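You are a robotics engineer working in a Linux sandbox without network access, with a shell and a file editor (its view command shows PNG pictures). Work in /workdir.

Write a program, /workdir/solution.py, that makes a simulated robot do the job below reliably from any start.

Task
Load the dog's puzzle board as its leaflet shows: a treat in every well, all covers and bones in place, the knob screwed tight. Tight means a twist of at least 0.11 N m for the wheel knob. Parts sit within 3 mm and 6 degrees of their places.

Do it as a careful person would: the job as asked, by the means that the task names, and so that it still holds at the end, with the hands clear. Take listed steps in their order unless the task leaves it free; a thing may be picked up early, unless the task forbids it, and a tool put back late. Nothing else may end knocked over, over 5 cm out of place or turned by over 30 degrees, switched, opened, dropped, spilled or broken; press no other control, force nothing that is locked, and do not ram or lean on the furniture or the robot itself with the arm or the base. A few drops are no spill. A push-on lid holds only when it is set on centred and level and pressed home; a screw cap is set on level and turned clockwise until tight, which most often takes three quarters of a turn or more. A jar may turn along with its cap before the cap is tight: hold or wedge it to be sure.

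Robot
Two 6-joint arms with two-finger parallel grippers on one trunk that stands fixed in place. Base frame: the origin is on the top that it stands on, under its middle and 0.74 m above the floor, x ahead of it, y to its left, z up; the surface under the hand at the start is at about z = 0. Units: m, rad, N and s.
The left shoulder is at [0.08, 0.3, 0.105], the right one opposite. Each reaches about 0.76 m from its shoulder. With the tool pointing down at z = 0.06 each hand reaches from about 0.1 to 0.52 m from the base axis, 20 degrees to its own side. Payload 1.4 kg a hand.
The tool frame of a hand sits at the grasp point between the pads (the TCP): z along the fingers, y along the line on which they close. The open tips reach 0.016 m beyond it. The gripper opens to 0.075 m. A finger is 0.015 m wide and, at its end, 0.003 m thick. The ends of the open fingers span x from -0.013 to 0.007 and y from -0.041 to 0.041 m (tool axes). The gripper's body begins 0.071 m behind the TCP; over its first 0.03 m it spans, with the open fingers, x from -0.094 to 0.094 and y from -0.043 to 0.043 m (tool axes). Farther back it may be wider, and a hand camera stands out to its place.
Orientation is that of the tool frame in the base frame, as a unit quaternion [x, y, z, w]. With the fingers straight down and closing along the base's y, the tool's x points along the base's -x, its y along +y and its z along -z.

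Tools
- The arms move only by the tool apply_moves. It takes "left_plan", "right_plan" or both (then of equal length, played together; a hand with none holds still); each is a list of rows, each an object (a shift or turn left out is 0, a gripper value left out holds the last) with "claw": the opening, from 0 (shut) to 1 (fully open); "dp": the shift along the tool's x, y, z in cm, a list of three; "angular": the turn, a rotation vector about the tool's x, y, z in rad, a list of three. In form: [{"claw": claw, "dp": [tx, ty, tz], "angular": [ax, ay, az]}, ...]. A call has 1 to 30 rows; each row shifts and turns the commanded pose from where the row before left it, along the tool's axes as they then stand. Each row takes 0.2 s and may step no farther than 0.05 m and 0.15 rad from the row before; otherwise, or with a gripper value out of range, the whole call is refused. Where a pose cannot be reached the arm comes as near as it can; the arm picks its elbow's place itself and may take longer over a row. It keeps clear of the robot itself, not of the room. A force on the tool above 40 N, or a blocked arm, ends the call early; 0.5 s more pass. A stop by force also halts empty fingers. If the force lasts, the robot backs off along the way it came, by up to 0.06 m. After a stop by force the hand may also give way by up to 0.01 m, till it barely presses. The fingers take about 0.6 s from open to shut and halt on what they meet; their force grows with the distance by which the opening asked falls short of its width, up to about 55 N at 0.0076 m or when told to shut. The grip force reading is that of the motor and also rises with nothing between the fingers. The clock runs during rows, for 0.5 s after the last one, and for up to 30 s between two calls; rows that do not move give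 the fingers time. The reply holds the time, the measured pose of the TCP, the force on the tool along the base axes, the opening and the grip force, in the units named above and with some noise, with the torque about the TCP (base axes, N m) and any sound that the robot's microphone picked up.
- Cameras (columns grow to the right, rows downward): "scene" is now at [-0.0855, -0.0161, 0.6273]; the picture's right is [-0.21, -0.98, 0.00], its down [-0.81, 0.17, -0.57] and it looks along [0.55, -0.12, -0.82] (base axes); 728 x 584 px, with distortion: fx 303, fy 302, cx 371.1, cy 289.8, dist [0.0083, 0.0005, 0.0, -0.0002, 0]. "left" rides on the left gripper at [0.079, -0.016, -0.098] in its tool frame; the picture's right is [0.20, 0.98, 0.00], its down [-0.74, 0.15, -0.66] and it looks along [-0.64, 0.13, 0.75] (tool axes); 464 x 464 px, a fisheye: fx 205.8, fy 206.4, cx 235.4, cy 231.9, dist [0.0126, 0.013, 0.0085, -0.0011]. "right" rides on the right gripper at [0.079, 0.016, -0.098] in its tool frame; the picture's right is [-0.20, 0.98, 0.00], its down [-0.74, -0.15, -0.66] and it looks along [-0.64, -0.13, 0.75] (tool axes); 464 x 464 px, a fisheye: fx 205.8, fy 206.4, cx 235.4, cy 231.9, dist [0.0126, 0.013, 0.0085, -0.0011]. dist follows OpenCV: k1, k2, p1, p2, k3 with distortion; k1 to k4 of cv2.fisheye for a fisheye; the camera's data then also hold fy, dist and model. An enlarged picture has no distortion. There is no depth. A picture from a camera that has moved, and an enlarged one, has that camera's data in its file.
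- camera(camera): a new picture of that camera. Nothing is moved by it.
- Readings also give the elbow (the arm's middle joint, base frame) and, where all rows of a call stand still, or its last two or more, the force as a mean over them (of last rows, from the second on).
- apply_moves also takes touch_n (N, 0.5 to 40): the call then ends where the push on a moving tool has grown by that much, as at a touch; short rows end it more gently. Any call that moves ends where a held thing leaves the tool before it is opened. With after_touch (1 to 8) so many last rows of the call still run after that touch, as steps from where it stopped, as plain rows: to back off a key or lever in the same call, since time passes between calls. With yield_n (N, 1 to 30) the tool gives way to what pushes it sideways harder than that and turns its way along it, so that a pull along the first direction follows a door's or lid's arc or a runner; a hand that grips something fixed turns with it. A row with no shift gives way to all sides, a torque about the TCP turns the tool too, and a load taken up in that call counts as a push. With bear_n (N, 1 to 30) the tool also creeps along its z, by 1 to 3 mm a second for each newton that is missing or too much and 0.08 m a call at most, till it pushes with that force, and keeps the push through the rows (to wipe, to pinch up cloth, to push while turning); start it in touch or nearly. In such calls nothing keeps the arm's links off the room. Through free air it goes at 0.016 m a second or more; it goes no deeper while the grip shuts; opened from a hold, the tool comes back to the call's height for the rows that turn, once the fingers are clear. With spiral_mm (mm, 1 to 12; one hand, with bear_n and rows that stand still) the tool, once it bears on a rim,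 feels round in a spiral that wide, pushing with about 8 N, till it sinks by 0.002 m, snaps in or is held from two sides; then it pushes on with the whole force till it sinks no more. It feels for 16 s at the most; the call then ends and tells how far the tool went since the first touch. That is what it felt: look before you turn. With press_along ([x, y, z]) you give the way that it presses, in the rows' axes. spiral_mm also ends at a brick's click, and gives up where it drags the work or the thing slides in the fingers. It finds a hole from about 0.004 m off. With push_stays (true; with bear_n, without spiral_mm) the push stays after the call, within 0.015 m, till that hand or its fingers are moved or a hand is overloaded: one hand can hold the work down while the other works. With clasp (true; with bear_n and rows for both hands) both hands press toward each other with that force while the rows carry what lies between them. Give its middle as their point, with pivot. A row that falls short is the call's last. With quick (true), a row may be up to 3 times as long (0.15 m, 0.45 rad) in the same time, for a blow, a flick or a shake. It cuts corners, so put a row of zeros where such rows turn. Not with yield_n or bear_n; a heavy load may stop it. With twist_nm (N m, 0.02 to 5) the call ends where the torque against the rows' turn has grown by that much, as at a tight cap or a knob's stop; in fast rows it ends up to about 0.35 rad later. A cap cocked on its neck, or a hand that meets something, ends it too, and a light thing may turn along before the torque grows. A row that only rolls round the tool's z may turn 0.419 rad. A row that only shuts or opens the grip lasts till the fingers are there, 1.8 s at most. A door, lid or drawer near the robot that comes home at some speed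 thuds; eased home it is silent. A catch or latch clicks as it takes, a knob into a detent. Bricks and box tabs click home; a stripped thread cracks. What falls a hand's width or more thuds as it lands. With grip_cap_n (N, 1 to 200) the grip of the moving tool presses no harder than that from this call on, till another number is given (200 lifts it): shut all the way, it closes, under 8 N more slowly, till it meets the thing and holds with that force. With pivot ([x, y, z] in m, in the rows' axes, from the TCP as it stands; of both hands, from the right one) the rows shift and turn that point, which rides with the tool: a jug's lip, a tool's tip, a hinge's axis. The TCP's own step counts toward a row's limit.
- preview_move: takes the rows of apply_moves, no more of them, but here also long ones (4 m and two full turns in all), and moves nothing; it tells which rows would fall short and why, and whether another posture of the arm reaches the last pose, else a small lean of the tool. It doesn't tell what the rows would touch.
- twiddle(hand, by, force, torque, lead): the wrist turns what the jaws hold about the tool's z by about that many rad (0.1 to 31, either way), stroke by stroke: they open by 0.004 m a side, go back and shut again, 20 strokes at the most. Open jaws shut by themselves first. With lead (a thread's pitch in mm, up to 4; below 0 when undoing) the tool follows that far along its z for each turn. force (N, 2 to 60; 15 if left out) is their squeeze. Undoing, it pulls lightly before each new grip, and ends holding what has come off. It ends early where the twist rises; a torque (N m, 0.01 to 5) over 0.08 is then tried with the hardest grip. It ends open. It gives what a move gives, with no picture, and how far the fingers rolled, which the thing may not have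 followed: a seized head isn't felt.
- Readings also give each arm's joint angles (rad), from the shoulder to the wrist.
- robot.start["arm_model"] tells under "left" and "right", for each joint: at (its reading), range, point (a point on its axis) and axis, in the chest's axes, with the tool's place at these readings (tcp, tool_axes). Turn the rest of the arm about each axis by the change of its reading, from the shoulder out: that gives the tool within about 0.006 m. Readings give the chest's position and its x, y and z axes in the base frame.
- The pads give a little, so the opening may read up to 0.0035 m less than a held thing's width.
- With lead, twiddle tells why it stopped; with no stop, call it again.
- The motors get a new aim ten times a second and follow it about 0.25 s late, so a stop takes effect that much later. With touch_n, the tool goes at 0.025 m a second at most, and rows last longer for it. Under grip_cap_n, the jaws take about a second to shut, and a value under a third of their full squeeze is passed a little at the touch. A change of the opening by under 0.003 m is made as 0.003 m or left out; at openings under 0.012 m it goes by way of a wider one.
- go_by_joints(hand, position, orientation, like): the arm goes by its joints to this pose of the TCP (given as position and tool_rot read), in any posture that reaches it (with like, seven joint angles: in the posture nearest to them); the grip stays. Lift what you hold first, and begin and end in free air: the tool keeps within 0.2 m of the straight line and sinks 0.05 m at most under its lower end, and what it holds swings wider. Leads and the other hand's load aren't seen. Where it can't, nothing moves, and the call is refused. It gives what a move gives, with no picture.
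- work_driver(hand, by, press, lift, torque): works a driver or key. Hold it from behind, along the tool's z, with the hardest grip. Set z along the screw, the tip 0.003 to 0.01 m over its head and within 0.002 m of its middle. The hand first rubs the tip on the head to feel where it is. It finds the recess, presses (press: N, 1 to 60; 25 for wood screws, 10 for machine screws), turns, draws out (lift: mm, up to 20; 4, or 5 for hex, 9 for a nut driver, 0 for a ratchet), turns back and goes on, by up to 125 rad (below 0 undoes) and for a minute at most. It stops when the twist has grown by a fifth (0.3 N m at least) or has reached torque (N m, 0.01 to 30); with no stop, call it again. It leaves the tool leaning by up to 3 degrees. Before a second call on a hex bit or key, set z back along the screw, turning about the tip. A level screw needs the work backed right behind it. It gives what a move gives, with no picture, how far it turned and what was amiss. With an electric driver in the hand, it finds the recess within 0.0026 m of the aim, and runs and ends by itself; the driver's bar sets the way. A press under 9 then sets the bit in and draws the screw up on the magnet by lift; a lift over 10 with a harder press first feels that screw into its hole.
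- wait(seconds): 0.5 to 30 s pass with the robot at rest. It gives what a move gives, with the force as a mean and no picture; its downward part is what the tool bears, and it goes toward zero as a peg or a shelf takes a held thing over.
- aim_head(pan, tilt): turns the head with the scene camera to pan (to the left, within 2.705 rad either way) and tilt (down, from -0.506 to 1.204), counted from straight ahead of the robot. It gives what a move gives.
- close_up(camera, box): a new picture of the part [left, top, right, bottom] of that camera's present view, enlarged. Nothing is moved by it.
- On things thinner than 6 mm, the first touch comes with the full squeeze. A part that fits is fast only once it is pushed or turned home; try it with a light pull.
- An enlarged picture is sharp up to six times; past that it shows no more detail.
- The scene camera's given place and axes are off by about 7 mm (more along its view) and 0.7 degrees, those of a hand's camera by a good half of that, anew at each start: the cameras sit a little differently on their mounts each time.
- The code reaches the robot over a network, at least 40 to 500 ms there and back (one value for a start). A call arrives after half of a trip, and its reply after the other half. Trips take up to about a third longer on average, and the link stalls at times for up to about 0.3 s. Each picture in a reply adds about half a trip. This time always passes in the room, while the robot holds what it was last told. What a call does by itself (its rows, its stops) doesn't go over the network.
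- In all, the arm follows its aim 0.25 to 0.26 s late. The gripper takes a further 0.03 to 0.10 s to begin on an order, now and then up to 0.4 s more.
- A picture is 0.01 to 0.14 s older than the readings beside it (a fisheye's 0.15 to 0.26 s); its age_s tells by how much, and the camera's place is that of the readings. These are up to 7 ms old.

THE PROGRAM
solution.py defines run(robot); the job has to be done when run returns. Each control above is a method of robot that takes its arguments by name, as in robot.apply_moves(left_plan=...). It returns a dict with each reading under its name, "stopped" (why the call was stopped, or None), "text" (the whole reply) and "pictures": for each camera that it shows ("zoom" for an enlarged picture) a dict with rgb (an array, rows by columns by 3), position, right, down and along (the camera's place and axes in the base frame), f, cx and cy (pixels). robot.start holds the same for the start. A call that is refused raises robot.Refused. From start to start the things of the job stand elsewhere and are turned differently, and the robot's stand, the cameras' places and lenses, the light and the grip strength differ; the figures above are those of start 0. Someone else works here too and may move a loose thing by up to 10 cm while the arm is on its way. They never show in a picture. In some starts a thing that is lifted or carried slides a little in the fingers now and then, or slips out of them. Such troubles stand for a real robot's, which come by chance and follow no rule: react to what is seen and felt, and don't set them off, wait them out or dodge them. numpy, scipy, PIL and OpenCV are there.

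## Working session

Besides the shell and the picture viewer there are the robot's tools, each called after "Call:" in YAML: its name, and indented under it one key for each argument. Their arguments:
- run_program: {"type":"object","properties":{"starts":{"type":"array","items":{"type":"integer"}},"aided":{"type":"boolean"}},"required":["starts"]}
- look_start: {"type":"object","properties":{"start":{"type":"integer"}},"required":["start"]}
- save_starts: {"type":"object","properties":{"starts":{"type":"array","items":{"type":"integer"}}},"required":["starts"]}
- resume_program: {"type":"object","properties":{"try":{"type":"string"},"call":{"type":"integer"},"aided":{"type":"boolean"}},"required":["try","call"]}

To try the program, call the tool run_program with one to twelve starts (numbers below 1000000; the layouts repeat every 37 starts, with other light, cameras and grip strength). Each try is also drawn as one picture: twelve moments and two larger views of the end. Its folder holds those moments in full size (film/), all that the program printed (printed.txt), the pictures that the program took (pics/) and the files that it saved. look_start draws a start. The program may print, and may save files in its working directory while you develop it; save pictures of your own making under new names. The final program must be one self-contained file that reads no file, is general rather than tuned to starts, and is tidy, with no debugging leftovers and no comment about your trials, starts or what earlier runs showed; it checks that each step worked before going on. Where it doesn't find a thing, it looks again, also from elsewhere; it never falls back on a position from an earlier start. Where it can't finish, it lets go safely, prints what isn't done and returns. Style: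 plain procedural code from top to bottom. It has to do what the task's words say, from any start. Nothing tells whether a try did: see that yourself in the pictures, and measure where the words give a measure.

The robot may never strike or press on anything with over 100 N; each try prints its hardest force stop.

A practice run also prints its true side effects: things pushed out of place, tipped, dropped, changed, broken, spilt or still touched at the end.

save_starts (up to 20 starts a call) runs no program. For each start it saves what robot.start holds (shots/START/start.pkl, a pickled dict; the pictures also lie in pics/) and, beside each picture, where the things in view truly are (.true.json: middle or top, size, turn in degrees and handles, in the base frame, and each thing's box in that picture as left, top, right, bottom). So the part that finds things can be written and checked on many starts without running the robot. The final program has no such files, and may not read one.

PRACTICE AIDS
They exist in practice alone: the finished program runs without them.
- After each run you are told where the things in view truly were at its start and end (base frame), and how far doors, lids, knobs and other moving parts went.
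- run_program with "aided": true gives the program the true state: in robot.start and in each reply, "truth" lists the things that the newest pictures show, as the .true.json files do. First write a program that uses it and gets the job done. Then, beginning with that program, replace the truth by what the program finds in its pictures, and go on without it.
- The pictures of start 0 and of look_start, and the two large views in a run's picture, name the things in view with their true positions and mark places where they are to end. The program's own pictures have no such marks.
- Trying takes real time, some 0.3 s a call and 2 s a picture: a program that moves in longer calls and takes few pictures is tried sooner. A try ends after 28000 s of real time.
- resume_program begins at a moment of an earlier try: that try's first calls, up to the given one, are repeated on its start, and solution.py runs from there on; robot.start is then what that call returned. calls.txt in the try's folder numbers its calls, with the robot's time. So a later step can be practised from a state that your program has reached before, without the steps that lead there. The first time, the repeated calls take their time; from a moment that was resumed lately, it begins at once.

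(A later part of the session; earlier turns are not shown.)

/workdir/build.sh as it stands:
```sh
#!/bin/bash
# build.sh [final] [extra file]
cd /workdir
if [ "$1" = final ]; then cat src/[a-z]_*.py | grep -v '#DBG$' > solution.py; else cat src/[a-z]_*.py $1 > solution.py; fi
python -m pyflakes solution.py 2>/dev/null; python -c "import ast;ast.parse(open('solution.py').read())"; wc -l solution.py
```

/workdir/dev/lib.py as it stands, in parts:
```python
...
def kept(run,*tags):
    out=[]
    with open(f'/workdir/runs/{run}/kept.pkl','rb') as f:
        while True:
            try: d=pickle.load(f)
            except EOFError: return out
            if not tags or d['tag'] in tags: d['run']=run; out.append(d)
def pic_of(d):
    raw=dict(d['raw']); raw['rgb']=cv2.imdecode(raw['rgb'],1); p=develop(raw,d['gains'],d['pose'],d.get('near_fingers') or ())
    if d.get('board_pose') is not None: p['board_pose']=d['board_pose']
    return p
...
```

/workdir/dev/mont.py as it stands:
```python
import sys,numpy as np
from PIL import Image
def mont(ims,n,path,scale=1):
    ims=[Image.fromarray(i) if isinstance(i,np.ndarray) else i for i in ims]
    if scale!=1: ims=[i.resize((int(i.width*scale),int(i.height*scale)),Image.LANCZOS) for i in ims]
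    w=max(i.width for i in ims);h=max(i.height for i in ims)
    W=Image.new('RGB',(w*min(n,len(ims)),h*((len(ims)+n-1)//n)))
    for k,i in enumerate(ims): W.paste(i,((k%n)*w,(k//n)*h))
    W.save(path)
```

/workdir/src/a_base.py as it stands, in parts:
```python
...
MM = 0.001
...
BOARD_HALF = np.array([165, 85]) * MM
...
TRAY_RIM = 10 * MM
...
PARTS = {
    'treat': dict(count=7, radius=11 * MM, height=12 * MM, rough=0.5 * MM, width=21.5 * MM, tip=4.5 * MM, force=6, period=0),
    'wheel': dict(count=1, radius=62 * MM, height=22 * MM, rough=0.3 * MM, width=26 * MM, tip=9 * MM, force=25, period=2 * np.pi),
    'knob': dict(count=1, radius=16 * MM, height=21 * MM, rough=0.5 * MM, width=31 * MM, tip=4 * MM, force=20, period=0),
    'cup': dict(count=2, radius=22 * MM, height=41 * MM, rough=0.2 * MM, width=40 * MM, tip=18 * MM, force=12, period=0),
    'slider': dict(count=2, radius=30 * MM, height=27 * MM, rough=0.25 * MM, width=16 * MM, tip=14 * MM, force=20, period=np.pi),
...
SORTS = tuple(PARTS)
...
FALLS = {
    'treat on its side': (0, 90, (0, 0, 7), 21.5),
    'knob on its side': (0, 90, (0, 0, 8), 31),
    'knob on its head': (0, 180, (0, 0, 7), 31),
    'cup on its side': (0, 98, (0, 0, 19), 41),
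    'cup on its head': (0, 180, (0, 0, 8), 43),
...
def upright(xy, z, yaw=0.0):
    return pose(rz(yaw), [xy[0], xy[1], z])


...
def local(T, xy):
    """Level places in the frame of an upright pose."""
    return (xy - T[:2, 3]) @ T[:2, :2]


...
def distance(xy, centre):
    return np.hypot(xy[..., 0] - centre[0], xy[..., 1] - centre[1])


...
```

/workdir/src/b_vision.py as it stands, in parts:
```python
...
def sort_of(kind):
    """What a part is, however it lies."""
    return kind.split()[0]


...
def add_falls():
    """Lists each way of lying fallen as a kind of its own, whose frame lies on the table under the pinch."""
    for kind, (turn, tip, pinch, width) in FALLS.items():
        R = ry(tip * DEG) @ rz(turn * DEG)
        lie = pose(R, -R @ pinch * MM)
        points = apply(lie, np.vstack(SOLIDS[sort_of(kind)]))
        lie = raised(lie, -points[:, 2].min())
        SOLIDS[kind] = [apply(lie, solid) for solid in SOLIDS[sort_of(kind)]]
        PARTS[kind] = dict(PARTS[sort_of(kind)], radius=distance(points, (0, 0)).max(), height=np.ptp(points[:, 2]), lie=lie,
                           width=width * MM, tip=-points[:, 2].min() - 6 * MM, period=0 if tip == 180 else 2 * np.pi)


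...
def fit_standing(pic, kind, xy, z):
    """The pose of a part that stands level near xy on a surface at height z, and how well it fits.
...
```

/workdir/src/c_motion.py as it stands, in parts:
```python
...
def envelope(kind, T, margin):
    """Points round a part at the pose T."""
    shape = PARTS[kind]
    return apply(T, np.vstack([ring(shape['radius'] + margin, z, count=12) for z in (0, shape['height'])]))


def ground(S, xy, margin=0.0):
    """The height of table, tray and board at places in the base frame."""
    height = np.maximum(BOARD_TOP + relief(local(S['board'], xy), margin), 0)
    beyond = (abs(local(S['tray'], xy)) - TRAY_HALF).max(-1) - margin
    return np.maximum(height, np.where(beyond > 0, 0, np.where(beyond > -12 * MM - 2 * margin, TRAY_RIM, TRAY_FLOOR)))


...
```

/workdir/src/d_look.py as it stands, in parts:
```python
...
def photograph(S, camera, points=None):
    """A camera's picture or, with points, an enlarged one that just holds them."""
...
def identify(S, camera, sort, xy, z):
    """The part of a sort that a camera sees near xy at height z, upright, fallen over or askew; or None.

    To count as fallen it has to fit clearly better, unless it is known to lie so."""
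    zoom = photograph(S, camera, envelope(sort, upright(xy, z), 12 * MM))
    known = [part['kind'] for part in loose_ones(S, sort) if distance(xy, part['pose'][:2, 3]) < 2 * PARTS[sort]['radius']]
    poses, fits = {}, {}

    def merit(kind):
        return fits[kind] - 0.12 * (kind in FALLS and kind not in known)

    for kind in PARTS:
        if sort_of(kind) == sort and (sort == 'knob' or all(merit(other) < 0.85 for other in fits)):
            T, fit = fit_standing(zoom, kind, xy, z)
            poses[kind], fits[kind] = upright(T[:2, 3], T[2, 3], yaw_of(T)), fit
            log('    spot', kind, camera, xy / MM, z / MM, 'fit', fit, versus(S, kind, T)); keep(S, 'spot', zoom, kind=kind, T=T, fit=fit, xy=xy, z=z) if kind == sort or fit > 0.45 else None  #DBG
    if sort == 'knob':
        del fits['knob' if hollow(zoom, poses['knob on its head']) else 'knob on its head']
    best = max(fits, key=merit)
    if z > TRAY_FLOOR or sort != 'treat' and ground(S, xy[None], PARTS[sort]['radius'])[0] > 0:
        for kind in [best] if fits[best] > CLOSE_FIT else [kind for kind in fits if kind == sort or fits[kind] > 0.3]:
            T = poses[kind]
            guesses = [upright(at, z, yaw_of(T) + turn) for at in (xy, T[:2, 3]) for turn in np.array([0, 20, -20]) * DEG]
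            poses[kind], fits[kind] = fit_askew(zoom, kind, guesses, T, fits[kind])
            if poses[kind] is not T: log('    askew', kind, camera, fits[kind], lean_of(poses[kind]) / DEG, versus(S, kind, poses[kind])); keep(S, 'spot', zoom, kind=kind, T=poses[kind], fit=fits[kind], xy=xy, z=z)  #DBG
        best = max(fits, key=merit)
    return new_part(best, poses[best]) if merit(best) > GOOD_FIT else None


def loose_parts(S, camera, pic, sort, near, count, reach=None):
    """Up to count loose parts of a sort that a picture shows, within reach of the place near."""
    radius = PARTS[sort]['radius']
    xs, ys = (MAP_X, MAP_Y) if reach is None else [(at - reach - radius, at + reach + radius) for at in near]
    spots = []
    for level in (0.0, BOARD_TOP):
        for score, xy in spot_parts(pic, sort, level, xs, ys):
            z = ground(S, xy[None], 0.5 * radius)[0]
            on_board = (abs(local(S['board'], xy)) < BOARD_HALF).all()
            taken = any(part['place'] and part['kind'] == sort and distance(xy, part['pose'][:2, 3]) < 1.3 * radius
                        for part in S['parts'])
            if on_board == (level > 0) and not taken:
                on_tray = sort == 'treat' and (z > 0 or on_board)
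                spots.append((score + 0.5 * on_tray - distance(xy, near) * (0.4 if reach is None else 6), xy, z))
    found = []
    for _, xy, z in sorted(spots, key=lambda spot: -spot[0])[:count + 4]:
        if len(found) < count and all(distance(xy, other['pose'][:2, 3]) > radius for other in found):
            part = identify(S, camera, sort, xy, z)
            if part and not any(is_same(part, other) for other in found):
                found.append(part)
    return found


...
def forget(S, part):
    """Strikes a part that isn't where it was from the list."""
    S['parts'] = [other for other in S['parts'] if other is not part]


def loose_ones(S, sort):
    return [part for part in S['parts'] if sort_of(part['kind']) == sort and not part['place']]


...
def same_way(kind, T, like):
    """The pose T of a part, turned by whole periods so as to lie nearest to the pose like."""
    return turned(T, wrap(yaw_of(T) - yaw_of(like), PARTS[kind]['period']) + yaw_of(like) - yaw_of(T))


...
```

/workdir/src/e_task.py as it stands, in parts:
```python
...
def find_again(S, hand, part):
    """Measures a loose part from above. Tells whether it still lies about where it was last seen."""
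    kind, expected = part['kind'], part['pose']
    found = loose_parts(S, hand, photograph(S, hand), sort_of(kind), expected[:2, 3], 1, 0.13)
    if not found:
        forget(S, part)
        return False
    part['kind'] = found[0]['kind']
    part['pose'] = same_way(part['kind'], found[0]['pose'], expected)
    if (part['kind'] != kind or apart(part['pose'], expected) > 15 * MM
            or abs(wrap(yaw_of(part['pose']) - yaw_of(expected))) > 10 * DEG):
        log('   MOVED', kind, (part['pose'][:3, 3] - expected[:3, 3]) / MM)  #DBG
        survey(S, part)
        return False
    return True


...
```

View /workdir/pics/show.png

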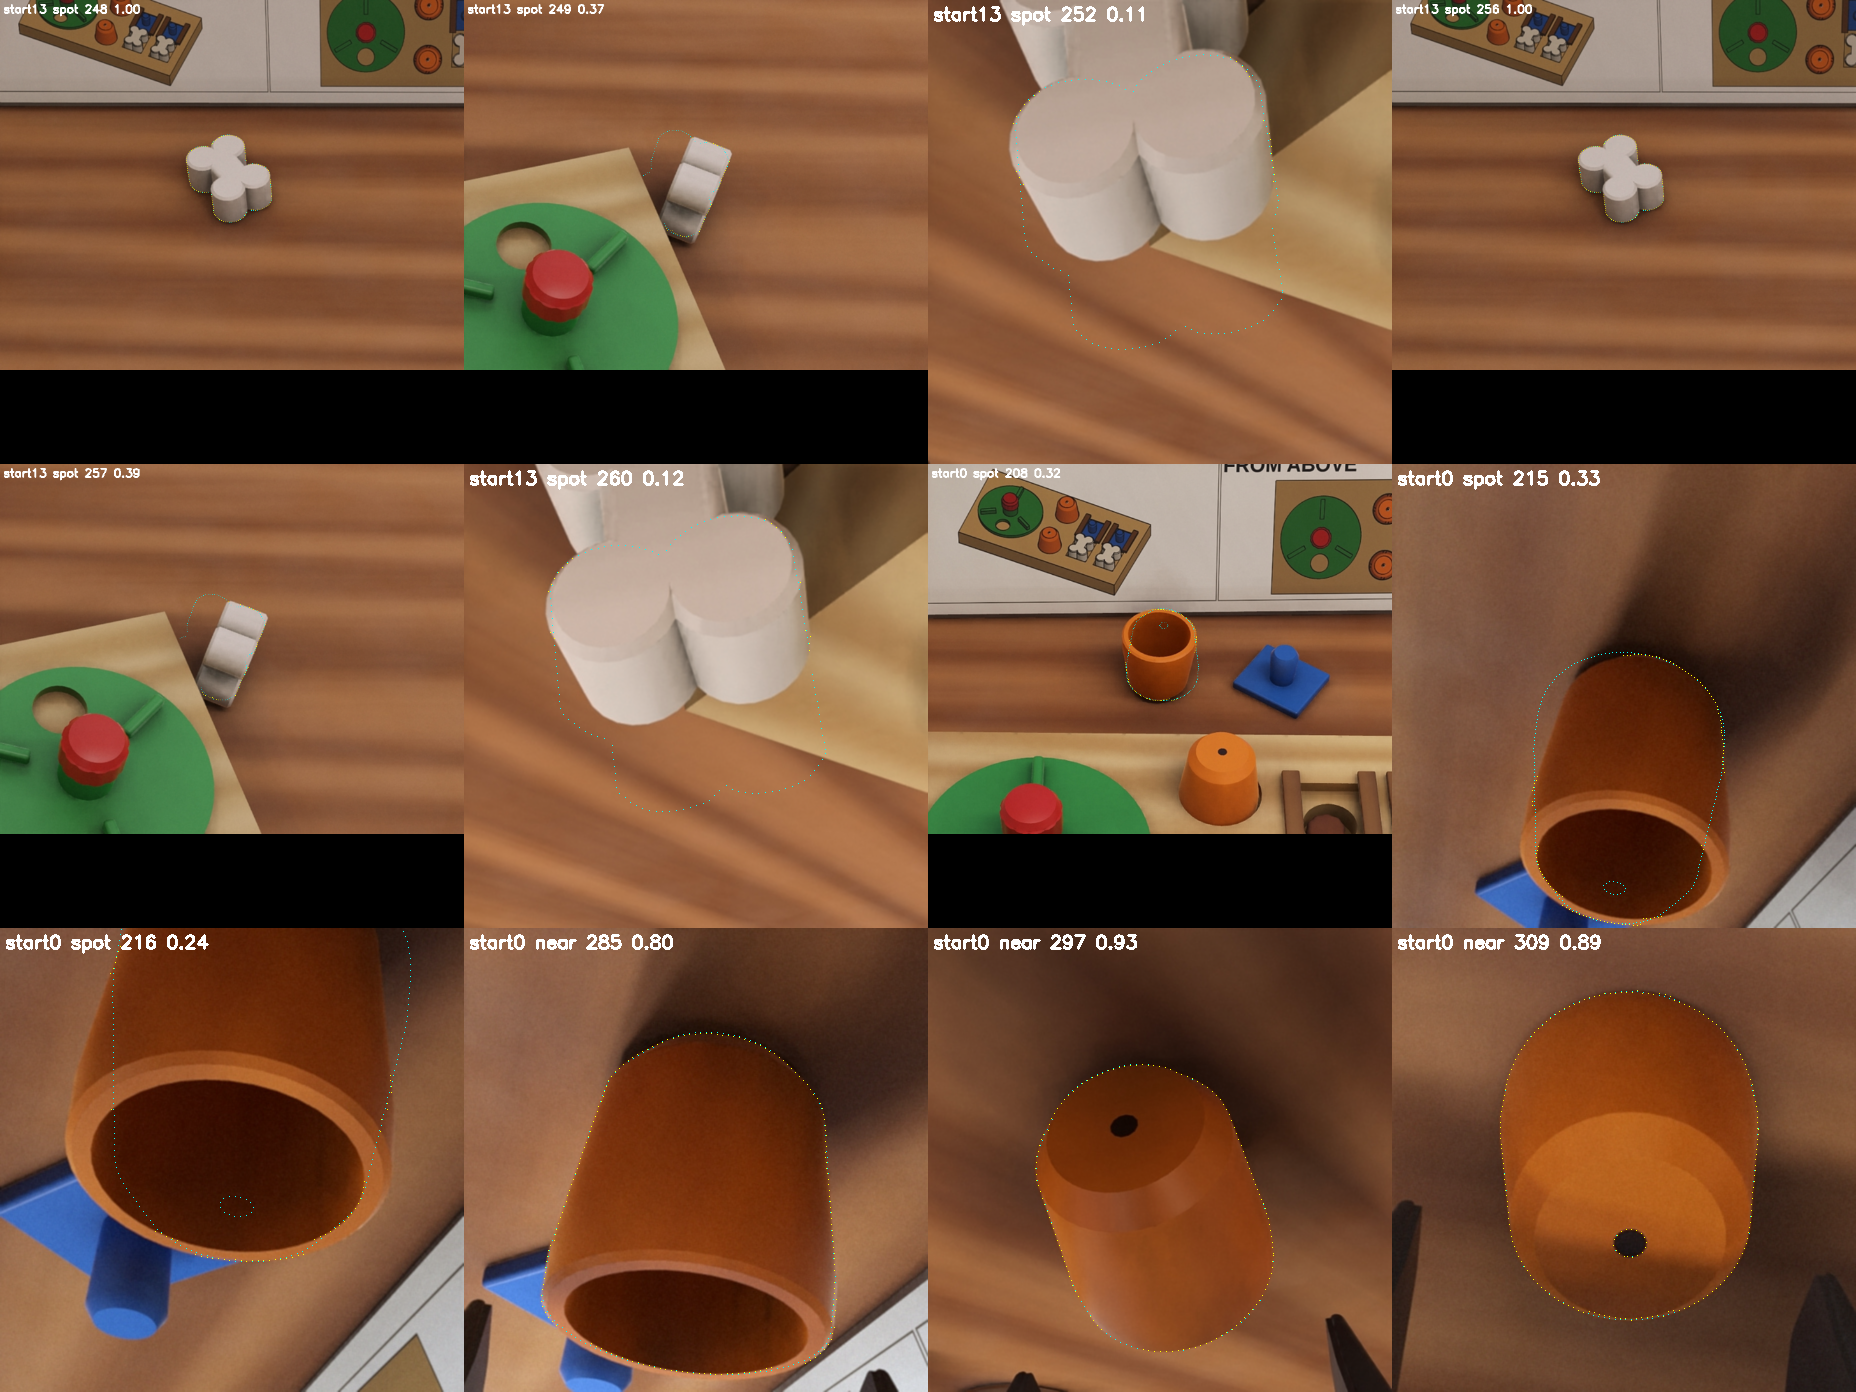

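```bash
cd /workdir && python - <<'EOF'
import sys; sys.path.insert(0,'dev'); from ed import *
sub(D,'''    zoom = photograph(S, camera, envelope(sort, upright(xy, z), 12 * MM))
    known = [part['kind'] for part in loose_ones(S, sort) if distance(xy, part['pose'][:2, 3]) < 2 * PARTS[sort]['radius']]
''','''    known = [part['kind'] for part in loose_ones(S, sort) if distance(xy, part['pose'][:2, 3]) < 2 * PARTS[sort]['radius']]
    zoom = photograph(S, camera, np.vstack([envelope(kind, upright(xy, z), 12 * MM) for kind in [sort] + known]))
''')
sub(D,'''            z = ground(S, xy[None], 0.5 * radius)[0]
            on_board = (abs(local(S['board'], xy)) < BOARD_HALF).all()
''','''            on_board = (abs(local(S['board'], xy)) < BOARD_HALF).all()
            z = ground(S, xy[None], 0.5 * radius)[0]
            z = z if on_board or z <= TRAY_RIM else 0.0
''')
sub(E_,'''    found = loose_parts(S, hand, photograph(S, hand), sort_of(kind), expected[:2, 3], 1, 0.13)
    if not found:
        forget(S, part)
        return False
    part['kind'] = found[0]['kind']
    part['pose'] = same_way(part['kind'], found[0]['pose'], expected)
''','''    found = identify(S, hand, sort_of(kind), expected[:2, 3], max(expected[2, 3], 0)) if kind in FALLS else None
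    if found is None:
        found = next(iter(loose_parts(S, hand, photograph(S, hand), sort_of(kind), expected[:2, 3], 1, 0.13)), None)
    if found is None:
        forget(S, part)
        return False
    part['kind'] = found['kind']
    part['pose'] = same_way(part['kind'], found['pose'], expected)
''')
sub(B,'''                           width=width * MM, tip=''','''                           rough=0.5 * MM, width=width * MM, tip=''')
EOF
./build.sh; cat > dev/fall_eval.py <<'EOF'
import sys; sys.path.insert(0,'/workdir/dev')
from lib import *
import glob
for pat in sys.argv[1:]:
  for r in sorted(glob.glob(f'/workdir/runs/{pat}')):
    r=r.split('/')[-1]; seen=set()
    for d in kept(r,'spot'):
        if d['kind'] in SORTS and d['kind']!='wheel' and d['fit']<0.85 and 'xy' in d:
            key=(d['kind'],d.get('hand'),tuple(np.round(d['xy']/0.01)))
            if key in seen: continue
            seen.add(key); p=pic_of(d)
            f={k:fit_standing(p,k,d['xy'],d['z'])[1] for k in FALLS if sort_of(k)==d['kind']}
            if max(f.values())-0.12>min(d['fit'],0.6)-0.1 and max(f.values())>0.5: print(r,d['n'],d.get('hand'),d['kind'],(d['xy']/MM).round(),round(d['z']/MM),round(d['fit'],2),{k[-4:]:round(v,2) for k,v in f.items()})
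    print(r,len(seen))
EOF
python dev/fall_eval.py '023_*' '026_*' '027_*'
```

```text
2237 solution.py
023_start0 0
023_start1 2
023_start10 12 None knob [ 246. -310.] 0 0.82 {'side': 0.67, 'head': 0.81}
023_start10 13 None cup [528. -85.] 0 0.43 {'side': 0.65, 'head': 0.29}
023_start10 14 None cup [513. 342.] 0 0.45 {'side': 0.54, 'head': 0.31}
023_start10 15 None cup [548. 362.] 0 0.43 {'side': 0.51, 'head': 0.29}
023_start10 19 None slider [ 186. -149.] 0 0.5 {'side': 0.51, ' end': 0.89}
023_start10 22 None bone [ 431. -439.] 0 0.59 {'side': 0.74, ' end': 0.31}
023_start10 11
023_start13 178 right knob [358.   0.] 0 0.74 {'side': 0.45, 'head': 0.78}
023_start13 1
023_start14 168 left knob [501.  94.] 0 0.84 {'side': 0.5, 'head': 0.85}
023_start14 1
023_start15 53 None treat [432. 520.] 4 0.81 {'side': 0.83}
023_start15 162 left knob [208.  -1.] 0 0.81 {'side': 0.42, 'head': 0.81}
023_start15 4
023_start16 0
023_start17 164 right knob [ 339. -396.] 0 0.85 {'side': 0.42, 'head': 0.82}
023_start17 2
023_start18 57 None knob [ 116. -102.] 0 0.83 {'side': 0.41, 'head': 0.85}
023_start18 165 left knob [ 117. -102.] 0 0.81 {'side': 0.46, 'head': 0.78}
023_start18 8
023_start19 13 None cup [205. 201.] 0 0.78 {'side': 0.66, 'head': 0.34}
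023_start19 17 None bone [ 389. -243.] 0 0.84 {'side': 0.73, ' end': 0.31}
023_start19 6
023_start5 178 right knob [ 463. -391.] 0 0.84 {'side': 0.54, 'head': 0.82}
023_start5 1
023_start9 12 None knob [434. -22.] 0 0.79 {'side': 0.73, 'head': 0.59}
023_start9 11
026_start0 208 None cup [521.  -1.] 0 0.32 {'side': 0.91, 'head': 0.99}
026_start0 215 left cup [512.  11.] 0 0.33 {'side': 0.49, 'head': 0.83}
026_start0 216 left cup [527. -33.] 0 0.24 {'side': 0.35, 'head': 0.51}
026_start0 289 None cup [145. 113.] 0 0.19 {'side': 0.99, 'head': 0.27}
026_start0 296 right cup [143. 104.] 0 0.2 {'side': 0.93, 'head': 0.55}
026_start0 8
027_start13 249 None bone [ 288. -201.] 0 0.37 {'side': 0.79, ' end': 0.98}
027_start13 3
```

```bash
cd /workdir && ls && wc -l src/* && cat build.sh resume.sh && ls dev
```

```text
build.sh
dev
pics
resume.sh
runs
shots
solution.py
src
start0
tools_layout.py
   329 src/a_base.py
   559 src/b_vision.py
   292 src/c_motion.py
   380 src/d_look.py
   677 src/e_task.py
  2237 total
#!/bin/bash
# build.sh [final] [extra file]
cd /workdir
if [ "$1" = final ]; then cat src/[a-z]_*.py | grep -v '#DBG$' > solution.py; else cat src/[a-z]_*.py $1 > solution.py; fi
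python -m pyflakes solution.py 2>/dev/null; python -c "import ast;ast.parse(open('solution.py').read())"; wc -l solution.py
#!/bin/bash
# resume.sh run call [extra file]
cd /workdir; ./build.sh $3
python - "$1" "$2" <<'PY'
import sys,base64
b=base64.b64encode(open(f'runs/{sys.argv[1]}/states/{sys.argv[2]}','rb').read()).decode()
s=open('solution.py').read().replace('RESUME = None  #DBG',f'RESUME = "{b}"  #DBG'); open('solution.py','w').write(s); print(len(b))
PY
askew.py
ba.py
brief.sh
chk.py
col.py
coll.py
coll2.py
coll3.py
coll4.py
coll5.py
ed.py
events.sh
exp2.py
exp3.py
exp4.py
exp5.py
exp6.py
exp7.py
exp8.py
exp9.py
fall_eval.py
fing.py
fr.py
fr2.py
held_eval.py
hz.py
kfit.py
kfit2.py
kin.py
leaf.py
lib.py
mont.py
offplan.py
offsurvey.py
rect.py
refit.py
region.py
replan.py
rigid_eval.py
shape.py
shape2.py
shape3.py
show.py
show2.py
slider_eval.py
slip1.py
spot_eval.py
t1.py
t2.py
t3.py
top.py
vis0.py
wall.py
wcol.py
wheel_track.py
wtest.py
wtest2.py
zc.py
```

```bash
cd /workdir && cat src/a_base.py
```

```text
"""Loads the dog's puzzle board in the leaflet's order: treats, wheel, knob, cups, sliders, bones.

The head camera finds the board and the parts. Each arm learns the error of its own readings
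by looking at the board. Every part is measured with the hand camera before it is gripped,
again in the fingers above its place, and once more after it has been let go.

Poses are 4 x 4 matrices, lengths are in m. The board's frame lies in the middle of its top,
x from the wheel to the sliders, y the way the sliders are pushed. A part's frame lies in the
middle of its underside.
"""
import cv2
import numpy as np
from scipy import ndimage
from scipy.optimize import least_squares
from scipy.spatial.transform import Rotation
import os, pickle, time  #DBG

MM = 0.001
DEG = np.pi / 180
HANDS = ('left', 'right')
SIDE = {'left': 1.0, 'right': -1.0}

# The board and the tray.
BOARD_HALF = np.array([165, 85]) * MM
BOARD_TOP = 33 * MM
POST = np.array([-92, 0]) * MM
POST_TOP = 34 * MM
RECESS = 7 * MM
RAIL_TOP = 3.4 * MM
WELL_RADIUS = 15 * MM
SPOKES = np.array([90, 210, 330]) * DEG
WHEEL_WELLS = [POST + 38 * MM * np.array([np.cos(a), np.sin(a)]) for a in SPOKES]
SEATS = [np.array([8, y]) * MM for y in (42, -42)]
TRACKS = [68 * MM, 126 * MM]
SLIDER_WELLS = [np.array([x, 26 * MM]) for x in TRACKS]
WELLS = [(well, 14 * MM) for well in WHEEL_WELLS] + [(well, 21 * MM) for well in SEATS + SLIDER_WELLS]
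TRACK_MOUTH = -27 * MM
TRACK_END = 26.5 * MM
KNOB_ON = 30.5 * MM
KNOB_HOME = 23 * MM
THREAD_PITCH = 1.25 * MM
TIGHT = 0.2
RIB_RADIUS = 47 * MM
RIB_WIDTH = 6 * MM
TRAY_HALF = np.array([100, 95]) * MM
TRAY_FLOOR = 4 * MM
TRAY_RIM = 10 * MM

# The parts. radius and height bound a part, and rough is how far its outline may stray. width is what
# the fingers hold, tip how far above its underside their ends then lie, and force their squeeze.
# period is the turn that leaves it the same (0: round).
PARTS = {
    'treat': dict(count=7, radius=11 * MM, height=12 * MM, rough=0.5 * MM, width=21.5 * MM, tip=4.5 * MM, force=6, period=0),
    'wheel': dict(count=1, radius=62 * MM, height=22 * MM, rough=0.3 * MM, width=26 * MM, tip=9 * MM, force=25, period=2 * np.pi),
    'knob': dict(count=1, radius=16 * MM, height=21 * MM, rough=0.5 * MM, width=31 * MM, tip=4 * MM, force=20, period=0),
    'cup': dict(count=2, radius=22 * MM, height=41 * MM, rough=0.2 * MM, width=40 * MM, tip=18 * MM, force=12, period=0),
    'slider': dict(count=2, radius=30 * MM, height=27 * MM, rough=0.25 * MM, width=16 * MM, tip=14 * MM, force=20, period=np.pi),
    'bone': dict(count=2, radius=28 * MM, height=22 * MM, rough=0.25 * MM, width=50 * MM, tip=11.5 * MM, force=20, period=np.pi),
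}
SORTS = tuple(PARTS)

# How a part may lie when it has fallen over: turned about its z and then tipped about y by these degrees.
# It is pinched across y at this point of its own frame, where it has this width, in mm.
FALLS = {
    'treat on its side': (0, 90, (0, 0, 7), 21.5),
    'knob on its side': (0, 90, (0, 0, 8), 31),
    'knob on its head': (0, 180, (0, 0, 7), 31),
    'cup on its side': (0, 98, (0, 0, 19), 41),
    'cup on its head': (0, 180, (0, 0, 8), 43),
    'slider on its side': (0, 121, (0, 0, 3), 45.5),
    'slider on its end': (90, 127, (0, 0, 3), 40),
    'bone on its side': (0, 90, (0, 0, 11), 50),
    'bone on its end': (90, 90, (0, 14, 11), 39),
}

# The share of a part's outline that has to fit a picture, and the share that leaves no doubt.
GOOD_FIT = 0.5
CLOSE_FIT = 0.7

# The arms.
FOOT = {hand: np.array([0.06, 0.3 * SIDE[hand], 0.105]) for hand in HANDS}
JOINT_LOW = np.array([-2.5, -1.535, 0.55, -1.535, -1.535, -2.059])
JOINT_HIGH = np.array([2.5, 2.059, 3.054, 1.535, 1.535, 2.059])
PARKED = np.array([0.0, -0.6, 1.3, 1.0, 0.0, 0.0])
RAISED = np.array([0.0, 0.0, 1.3, 1.4, 0.0, 0.0])
DRAWN_IN = np.array([0.0, 1.7, 1.44])
WRIST_TO_TCP = np.array([44, 0, 166.3]) * MM
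FINGER_END = 16 * MM
FULL_OPENING = 75 * MM

# A finger's sections in mm: z, from x, to x, thickness.
FINGER = ((16, -7, 6, 3), (8, -13, 7, 4), (0, -19, 7, 5), (-10, -26, 8, 6), (-20, -33, 8, 8), (-45, -52, 8, 18))

# The balls that the robot keeps off its own body, in mm: x, y, z in the tool's frame, and radius.
HAND_BALLS = np.array([(x, side * y, z, radius) for side in (-1, 1) for x, y, z, radius in (
    (-6, 38, -8, 26), (-48, 43, -35, 22), (-79, 52, -73, 25), (-79, 0, -73, 25), (0, 60, -62, 18),
    (86, 12, -121, 25), (-42, 0, -165, 38), (-52, 53, -235, 43))])

# The part of the table that is searched and mapped.
MAP_X, MAP_Y, MAP_CELL = (0.0, 0.75), (-0.8, 0.8), 5 * MM


class Unfinished(Exception):
    """The job can't be taken any further."""


def log(*words):  #DBG
    with open('log.txt', 'a') as f, np.printoptions(suppress=True, linewidth=250):  #DBG
        print(*[np.round(w, 2) if isinstance(w, (np.ndarray, float)) else w for w in words], file=f)  #DBG
def keep(S, tag, pic, **more):  #DBG
    raw = dict(pic['raw']); raw['rgb'] = cv2.imencode('.jpg', raw['rgb'], [cv2.IMWRITE_JPEG_QUALITY, 97, cv2.IMWRITE_JPEG_SAMPLING_FACTOR, cv2.IMWRITE_JPEG_SAMPLING_FACTOR_444])[1]  #DBG
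    with open('kept.pkl', 'ab') as f: pickle.dump(dict(tag=tag, raw=raw, gains=pic['gains'], pose=pic['pose'], board_pose=pic.get('board_pose'), near_fingers=pic.get('near_fingers'), hand=pic.get('hand'), opening=pic.get('opening'), tool=pic.get('tool'), n=pic['n'], time=S['now']['time_s'], **more), f)  #DBG
    log('        [', tag, pic['n'], ']') if tag in ('held', 'check', 'near', 'spot') and more.get('fit', 1) < 0.65 else None  #DBG
def versus(S, kind, T):  #DBG
    things = [t for t in S['now'].get('truth', []) if t['name'].endswith(kind.split()[0])]  #DBG
    if not things: return np.r_[T[:3, 3] / MM, yaw_of(T) / DEG].round(1)  #DBG
    t = min(things, key=lambda t: distance(T[:2, 3], t['centre']))  #DBG
    z = BOARD_TOP if kind == 'board' else t['foot_top_z'][0]  #DBG
    return 'vs ' + str(np.r_[(T[:3, 3] - [*t['centre'][:2], z]) / MM, wrap(yaw_of(T) - t['yaw'] * DEG, PARTS.get(kind, {'period': 2 * np.pi})['period']) / DEG].round(1).tolist())  #DBG
def resumed(S):  #DBG
    import zlib, base64; old = pickle.loads(zlib.decompress(base64.b64decode(RESUME))); old.pop('places', None); S.update(old)  #DBG
    for part in S['parts']:  #DBG
        if part['place']: part['place'] = next(p for p in S['places'] if p['name'] == part['place']['name'])  #DBG
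        if part['place'] and part['kind'] == 'knob': S['tight'] = True  #DBG
RESUME = None  #DBG
def checkpoint(S, name):  #DBG
    n = S['calls'] + S['pics'] + 1; log(name, 'time', S['now']['time_s'], 'call', n)  #DBG
    state = {k: v for k, v in S.items() if k not in ('robot', 'now', 'lenses')}  #DBG
    state['now'] = {k: v for k, v in S['now'].items() if k != 'pictures'}  #DBG
    state['lenses'] = {k: {**v, 'rgb': np.broadcast_to(np.uint8(0), v['rgb'].shape)} for k, v in S['lenses'].items()}  #DBG
    import zlib; os.makedirs('states', exist_ok=True); open(f'states/{n}', 'wb').write(zlib.compress(pickle.dumps(state)))  #DBG
#DBG
#DBG
# ---------------------------------------------------------------- geometry

def rx(a):
    c, s = np.cos(a), np.sin(a)
    return np.array([[1, 0, 0], [0, c, -s], [0, s, c]])


def ry(a):
    c, s = np.cos(a), np.sin(a)
    return np.array([[c, 0, s], [0, 1, 0], [-s, 0, c]])


def rz(a):
    c, s = np.cos(a), np.sin(a)
    return np.array([[c, -s, 0], [s, c, 0], [0, 0, 1]])


def pose(rotation, position):
    T = np.eye(4)
    T[:3, :3] = rotation
    T[:3, 3] = position
    return T


def shift(x, y, z):
    return pose(np.eye(3), [x, y, z])


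def raised(T, height):
    return shift(0, 0, height) @ T


def upright(xy, z, yaw=0.0):
    return pose(rz(yaw), [xy[0], xy[1], z])


def turned(T, angle):
    return T @ upright((0, 0), 0, angle)


def inv(T):
    return pose(T[:3, :3].T, -T[:3, :3].T @ T[:3, 3])


def apply(T, points):
    return points @ T[:3, :3].T + T[:3, 3]


def spread_out(poses, points):
    """The same points at each of many poses."""
    return points @ np.swapaxes(poses[:, :3, :3], 1, 2) + poses[:, None, :3, 3]


def local(T, xy):
    """Level places in the frame of an upright pose."""
    return (xy - T[:2, 3]) @ T[:2, :2]


def twist(v):
    """The pose of a shift v[:3] and a rotation vector v[3:]."""
    return pose(cv2.Rodrigues(np.array(v[3:], float))[0], v[:3])


def untwist(T):
    return np.r_[T[:3, 3], Rotation.from_matrix(T[:3, :3]).as_rotvec()]


def yaw_of(T):
    return np.arctan2(T[1, 0] - T[0, 1], T[0, 0] + T[1, 1])


def lean_of(T):
    return np.arccos(np.clip(T[2, 2], -1, 1))


def wrap(angle, period=2 * np.pi):
    return (angle + period / 2) % period - period / 2 if period else 0.0


def apart(A, B):
    """The level distance between two poses."""
    return float(np.hypot(*(A[:2, 3] - B[:2, 3])))


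def distance(xy, centre):
    return np.hypot(xy[..., 0] - centre[0], xy[..., 1] - centre[1])


def ramp(value, zero, one):
    return np.clip((value - zero) / (one - zero), 0, 1)


def ring(radius, z=0.0, centre=(0.0, 0.0), count=48):
    a = np.arange(count) * 2 * np.pi / count
    return np.c_[centre[0] + radius * np.cos(a), centre[1] + radius * np.sin(a), np.full(count, z)]


def box(x, y, z):
    return np.array([[a, b, c] for a in x for b in y for c in z], float)


# ---------------------------------------------------------------- arm model

def links(hand, q, flaws=np.zeros(7)):
    """The joints as (point, axis) and the tool's pose. flaws: small tilts and link length errors."""
    R = rx(flaws[0]) @ ry(flaws[1]) @ rz(q[0])
    p = FOOT[hand] + R @ [0.02, 0, 0]
    joints = [(FOOT[hand], R[:, 2]), (p, R[:, 1])]
    R = R @ rx(flaws[2]) @ ry(q[1])
    p = p + R @ [0, 0, 0.264 + flaws[3]]
    joints.append((p, R[:, 1]))
    R = R @ rx(flaws[4]) @ ry(q[2])
    p = p + R @ [-0.06, 0, 0.245 + flaws[5]]
    joints.append((p, R[:, 1]))
    R = R @ ry(q[3])
    p = p + R @ [0, 0, 0.074]
    joints.append((p, R[:, 0]))
    R = R @ rx(q[4]) @ ry(flaws[6]) @ rz(q[5])
    joints.append((p, R[:, 2]))
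    return joints, pose(R, p + R @ WRIST_TO_TCP)


def forward(hand, q):
    return links(hand, q)[1]


def backward(hand, T):
    """The joint angles of one or many tool poses, elbow up; out of reach gives a straight elbow."""
    R = T[..., :3, :3]
    x, y, z = np.moveaxis(T[..., :3, 3] - R @ WRIST_TO_TCP - FOOT[hand], -1, 0)
    swing = np.arctan2(y, x)
    c, s = np.cos(swing), np.sin(swing)
    beside = c[..., None] * R[..., 1, :] - s[..., None] * R[..., 0, :]
    pitch = np.arctan2(c * R[..., 0, 2] + s * R[..., 1, 2], R[..., 2, 2]) % (2 * np.pi)
    r = np.hypot(x, y) - 0.02 - 0.074 * np.sin(pitch)
    z = z - 0.074 * np.cos(pitch)
    upper, fore = 0.264, np.hypot(0.06, 0.245)
    bend = np.arccos(np.clip((r * r + z * z - upper ** 2 - fore ** 2) / (2 * upper * fore), -1, 1))
    shoulder = np.arctan2(r, z) - np.arctan2(fore * np.sin(bend), upper + fore * np.cos(bend))
    elbow = bend + np.arctan2(0.06, 0.245)
    return np.stack([swing, shoulder, elbow, pitch - shoulder - elbow,
                     -np.arcsin(np.clip(beside[..., 2], -1, 1)), np.arctan2(beside[..., 0], beside[..., 1])], -1)


def joint_room(q):
    """How far the tightest joint is from its end."""
    return np.minimum(q - JOINT_LOW, JOINT_HIGH - q).min(-1)


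# An arm's errors: 6 joint offsets, 4 joint compliances, 7 flaws, 6 for the camera's mount.
ERRORS_MEAN = np.r_[np.zeros(6), np.array([0.02, 0.09, 0.7, 0.7]) * DEG, 0, -0.012, np.zeros(11)]
ERRORS_SPREAD = np.r_[np.array([1.5, 1.0, 1.0, 3, 3, 3]) * DEG, np.array([0.03, 0.06, 0.25, 0.2]) * DEG,
                      0.005, 0.007, 0.004, 0.001, 0.003, 0.0015, 0.003, [0.005] * 3, [0.5 * DEG] * 3]


def loads(hand, q):
    """The torque of the arm's weight on the four joints that bend under it."""
    joints, tool = links(hand, q)
    p = [point for point, _ in joints]
    masses = np.array([1.2, 1.0, 0.85, 0.7])
    centres = np.array([(p[1] + p[2]) / 2, (p[2] + p[3]) / 2, 0.25 * p[3] + 0.75 * p[4],
                        apply(tool, np.array([-0.03, 0, -0.09]))])
    torques = []
    for k, (point, axis) in enumerate(joints[1:5]):
        arm = masses[k:] @ (centres[k:] - point)
        torques.append(9.8 * (arm[0] * axis[1] - arm[1] * axis[0]))
    return np.array(torques)


def true_tool(hand, errors, q, load=None):
    """Where the tool truly is when the joints read q."""
    bent = q + errors[:6]
    bent[1:5] += errors[6:10] * (loads(hand, q) if load is None else load)
    return links(hand, bent, errors[10:17])[1]


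def mount(hand, errors):
    """The hand camera's pose in the tool's frame."""
    s = SIDE[hand]
    along, right = np.array([-0.6427, 0.1336 * s, 0.7544]), np.array([0.2029 * s, 0.9792, 0])
    axes = Rotation.from_matrix(np.c_[right, np.cross(along, right), along]).as_matrix()
    return pose(axes, [0.0785, -0.016 * s, -0.098]) @ twist(errors[17:])


def joints_for(S, hand, T, rounds=3):
    """The joint readings at which the tool truly has the pose T."""
    errors = S['errors'][hand]
    wanted = backward(hand, T)
    q = wanted - errors[:6]
    for _ in range(rounds):
        if q[2] < JOINT_LOW[2] - 0.15:
            break
        q = q + wanted - backward(hand, true_tool(hand, errors, q))
    return q
```

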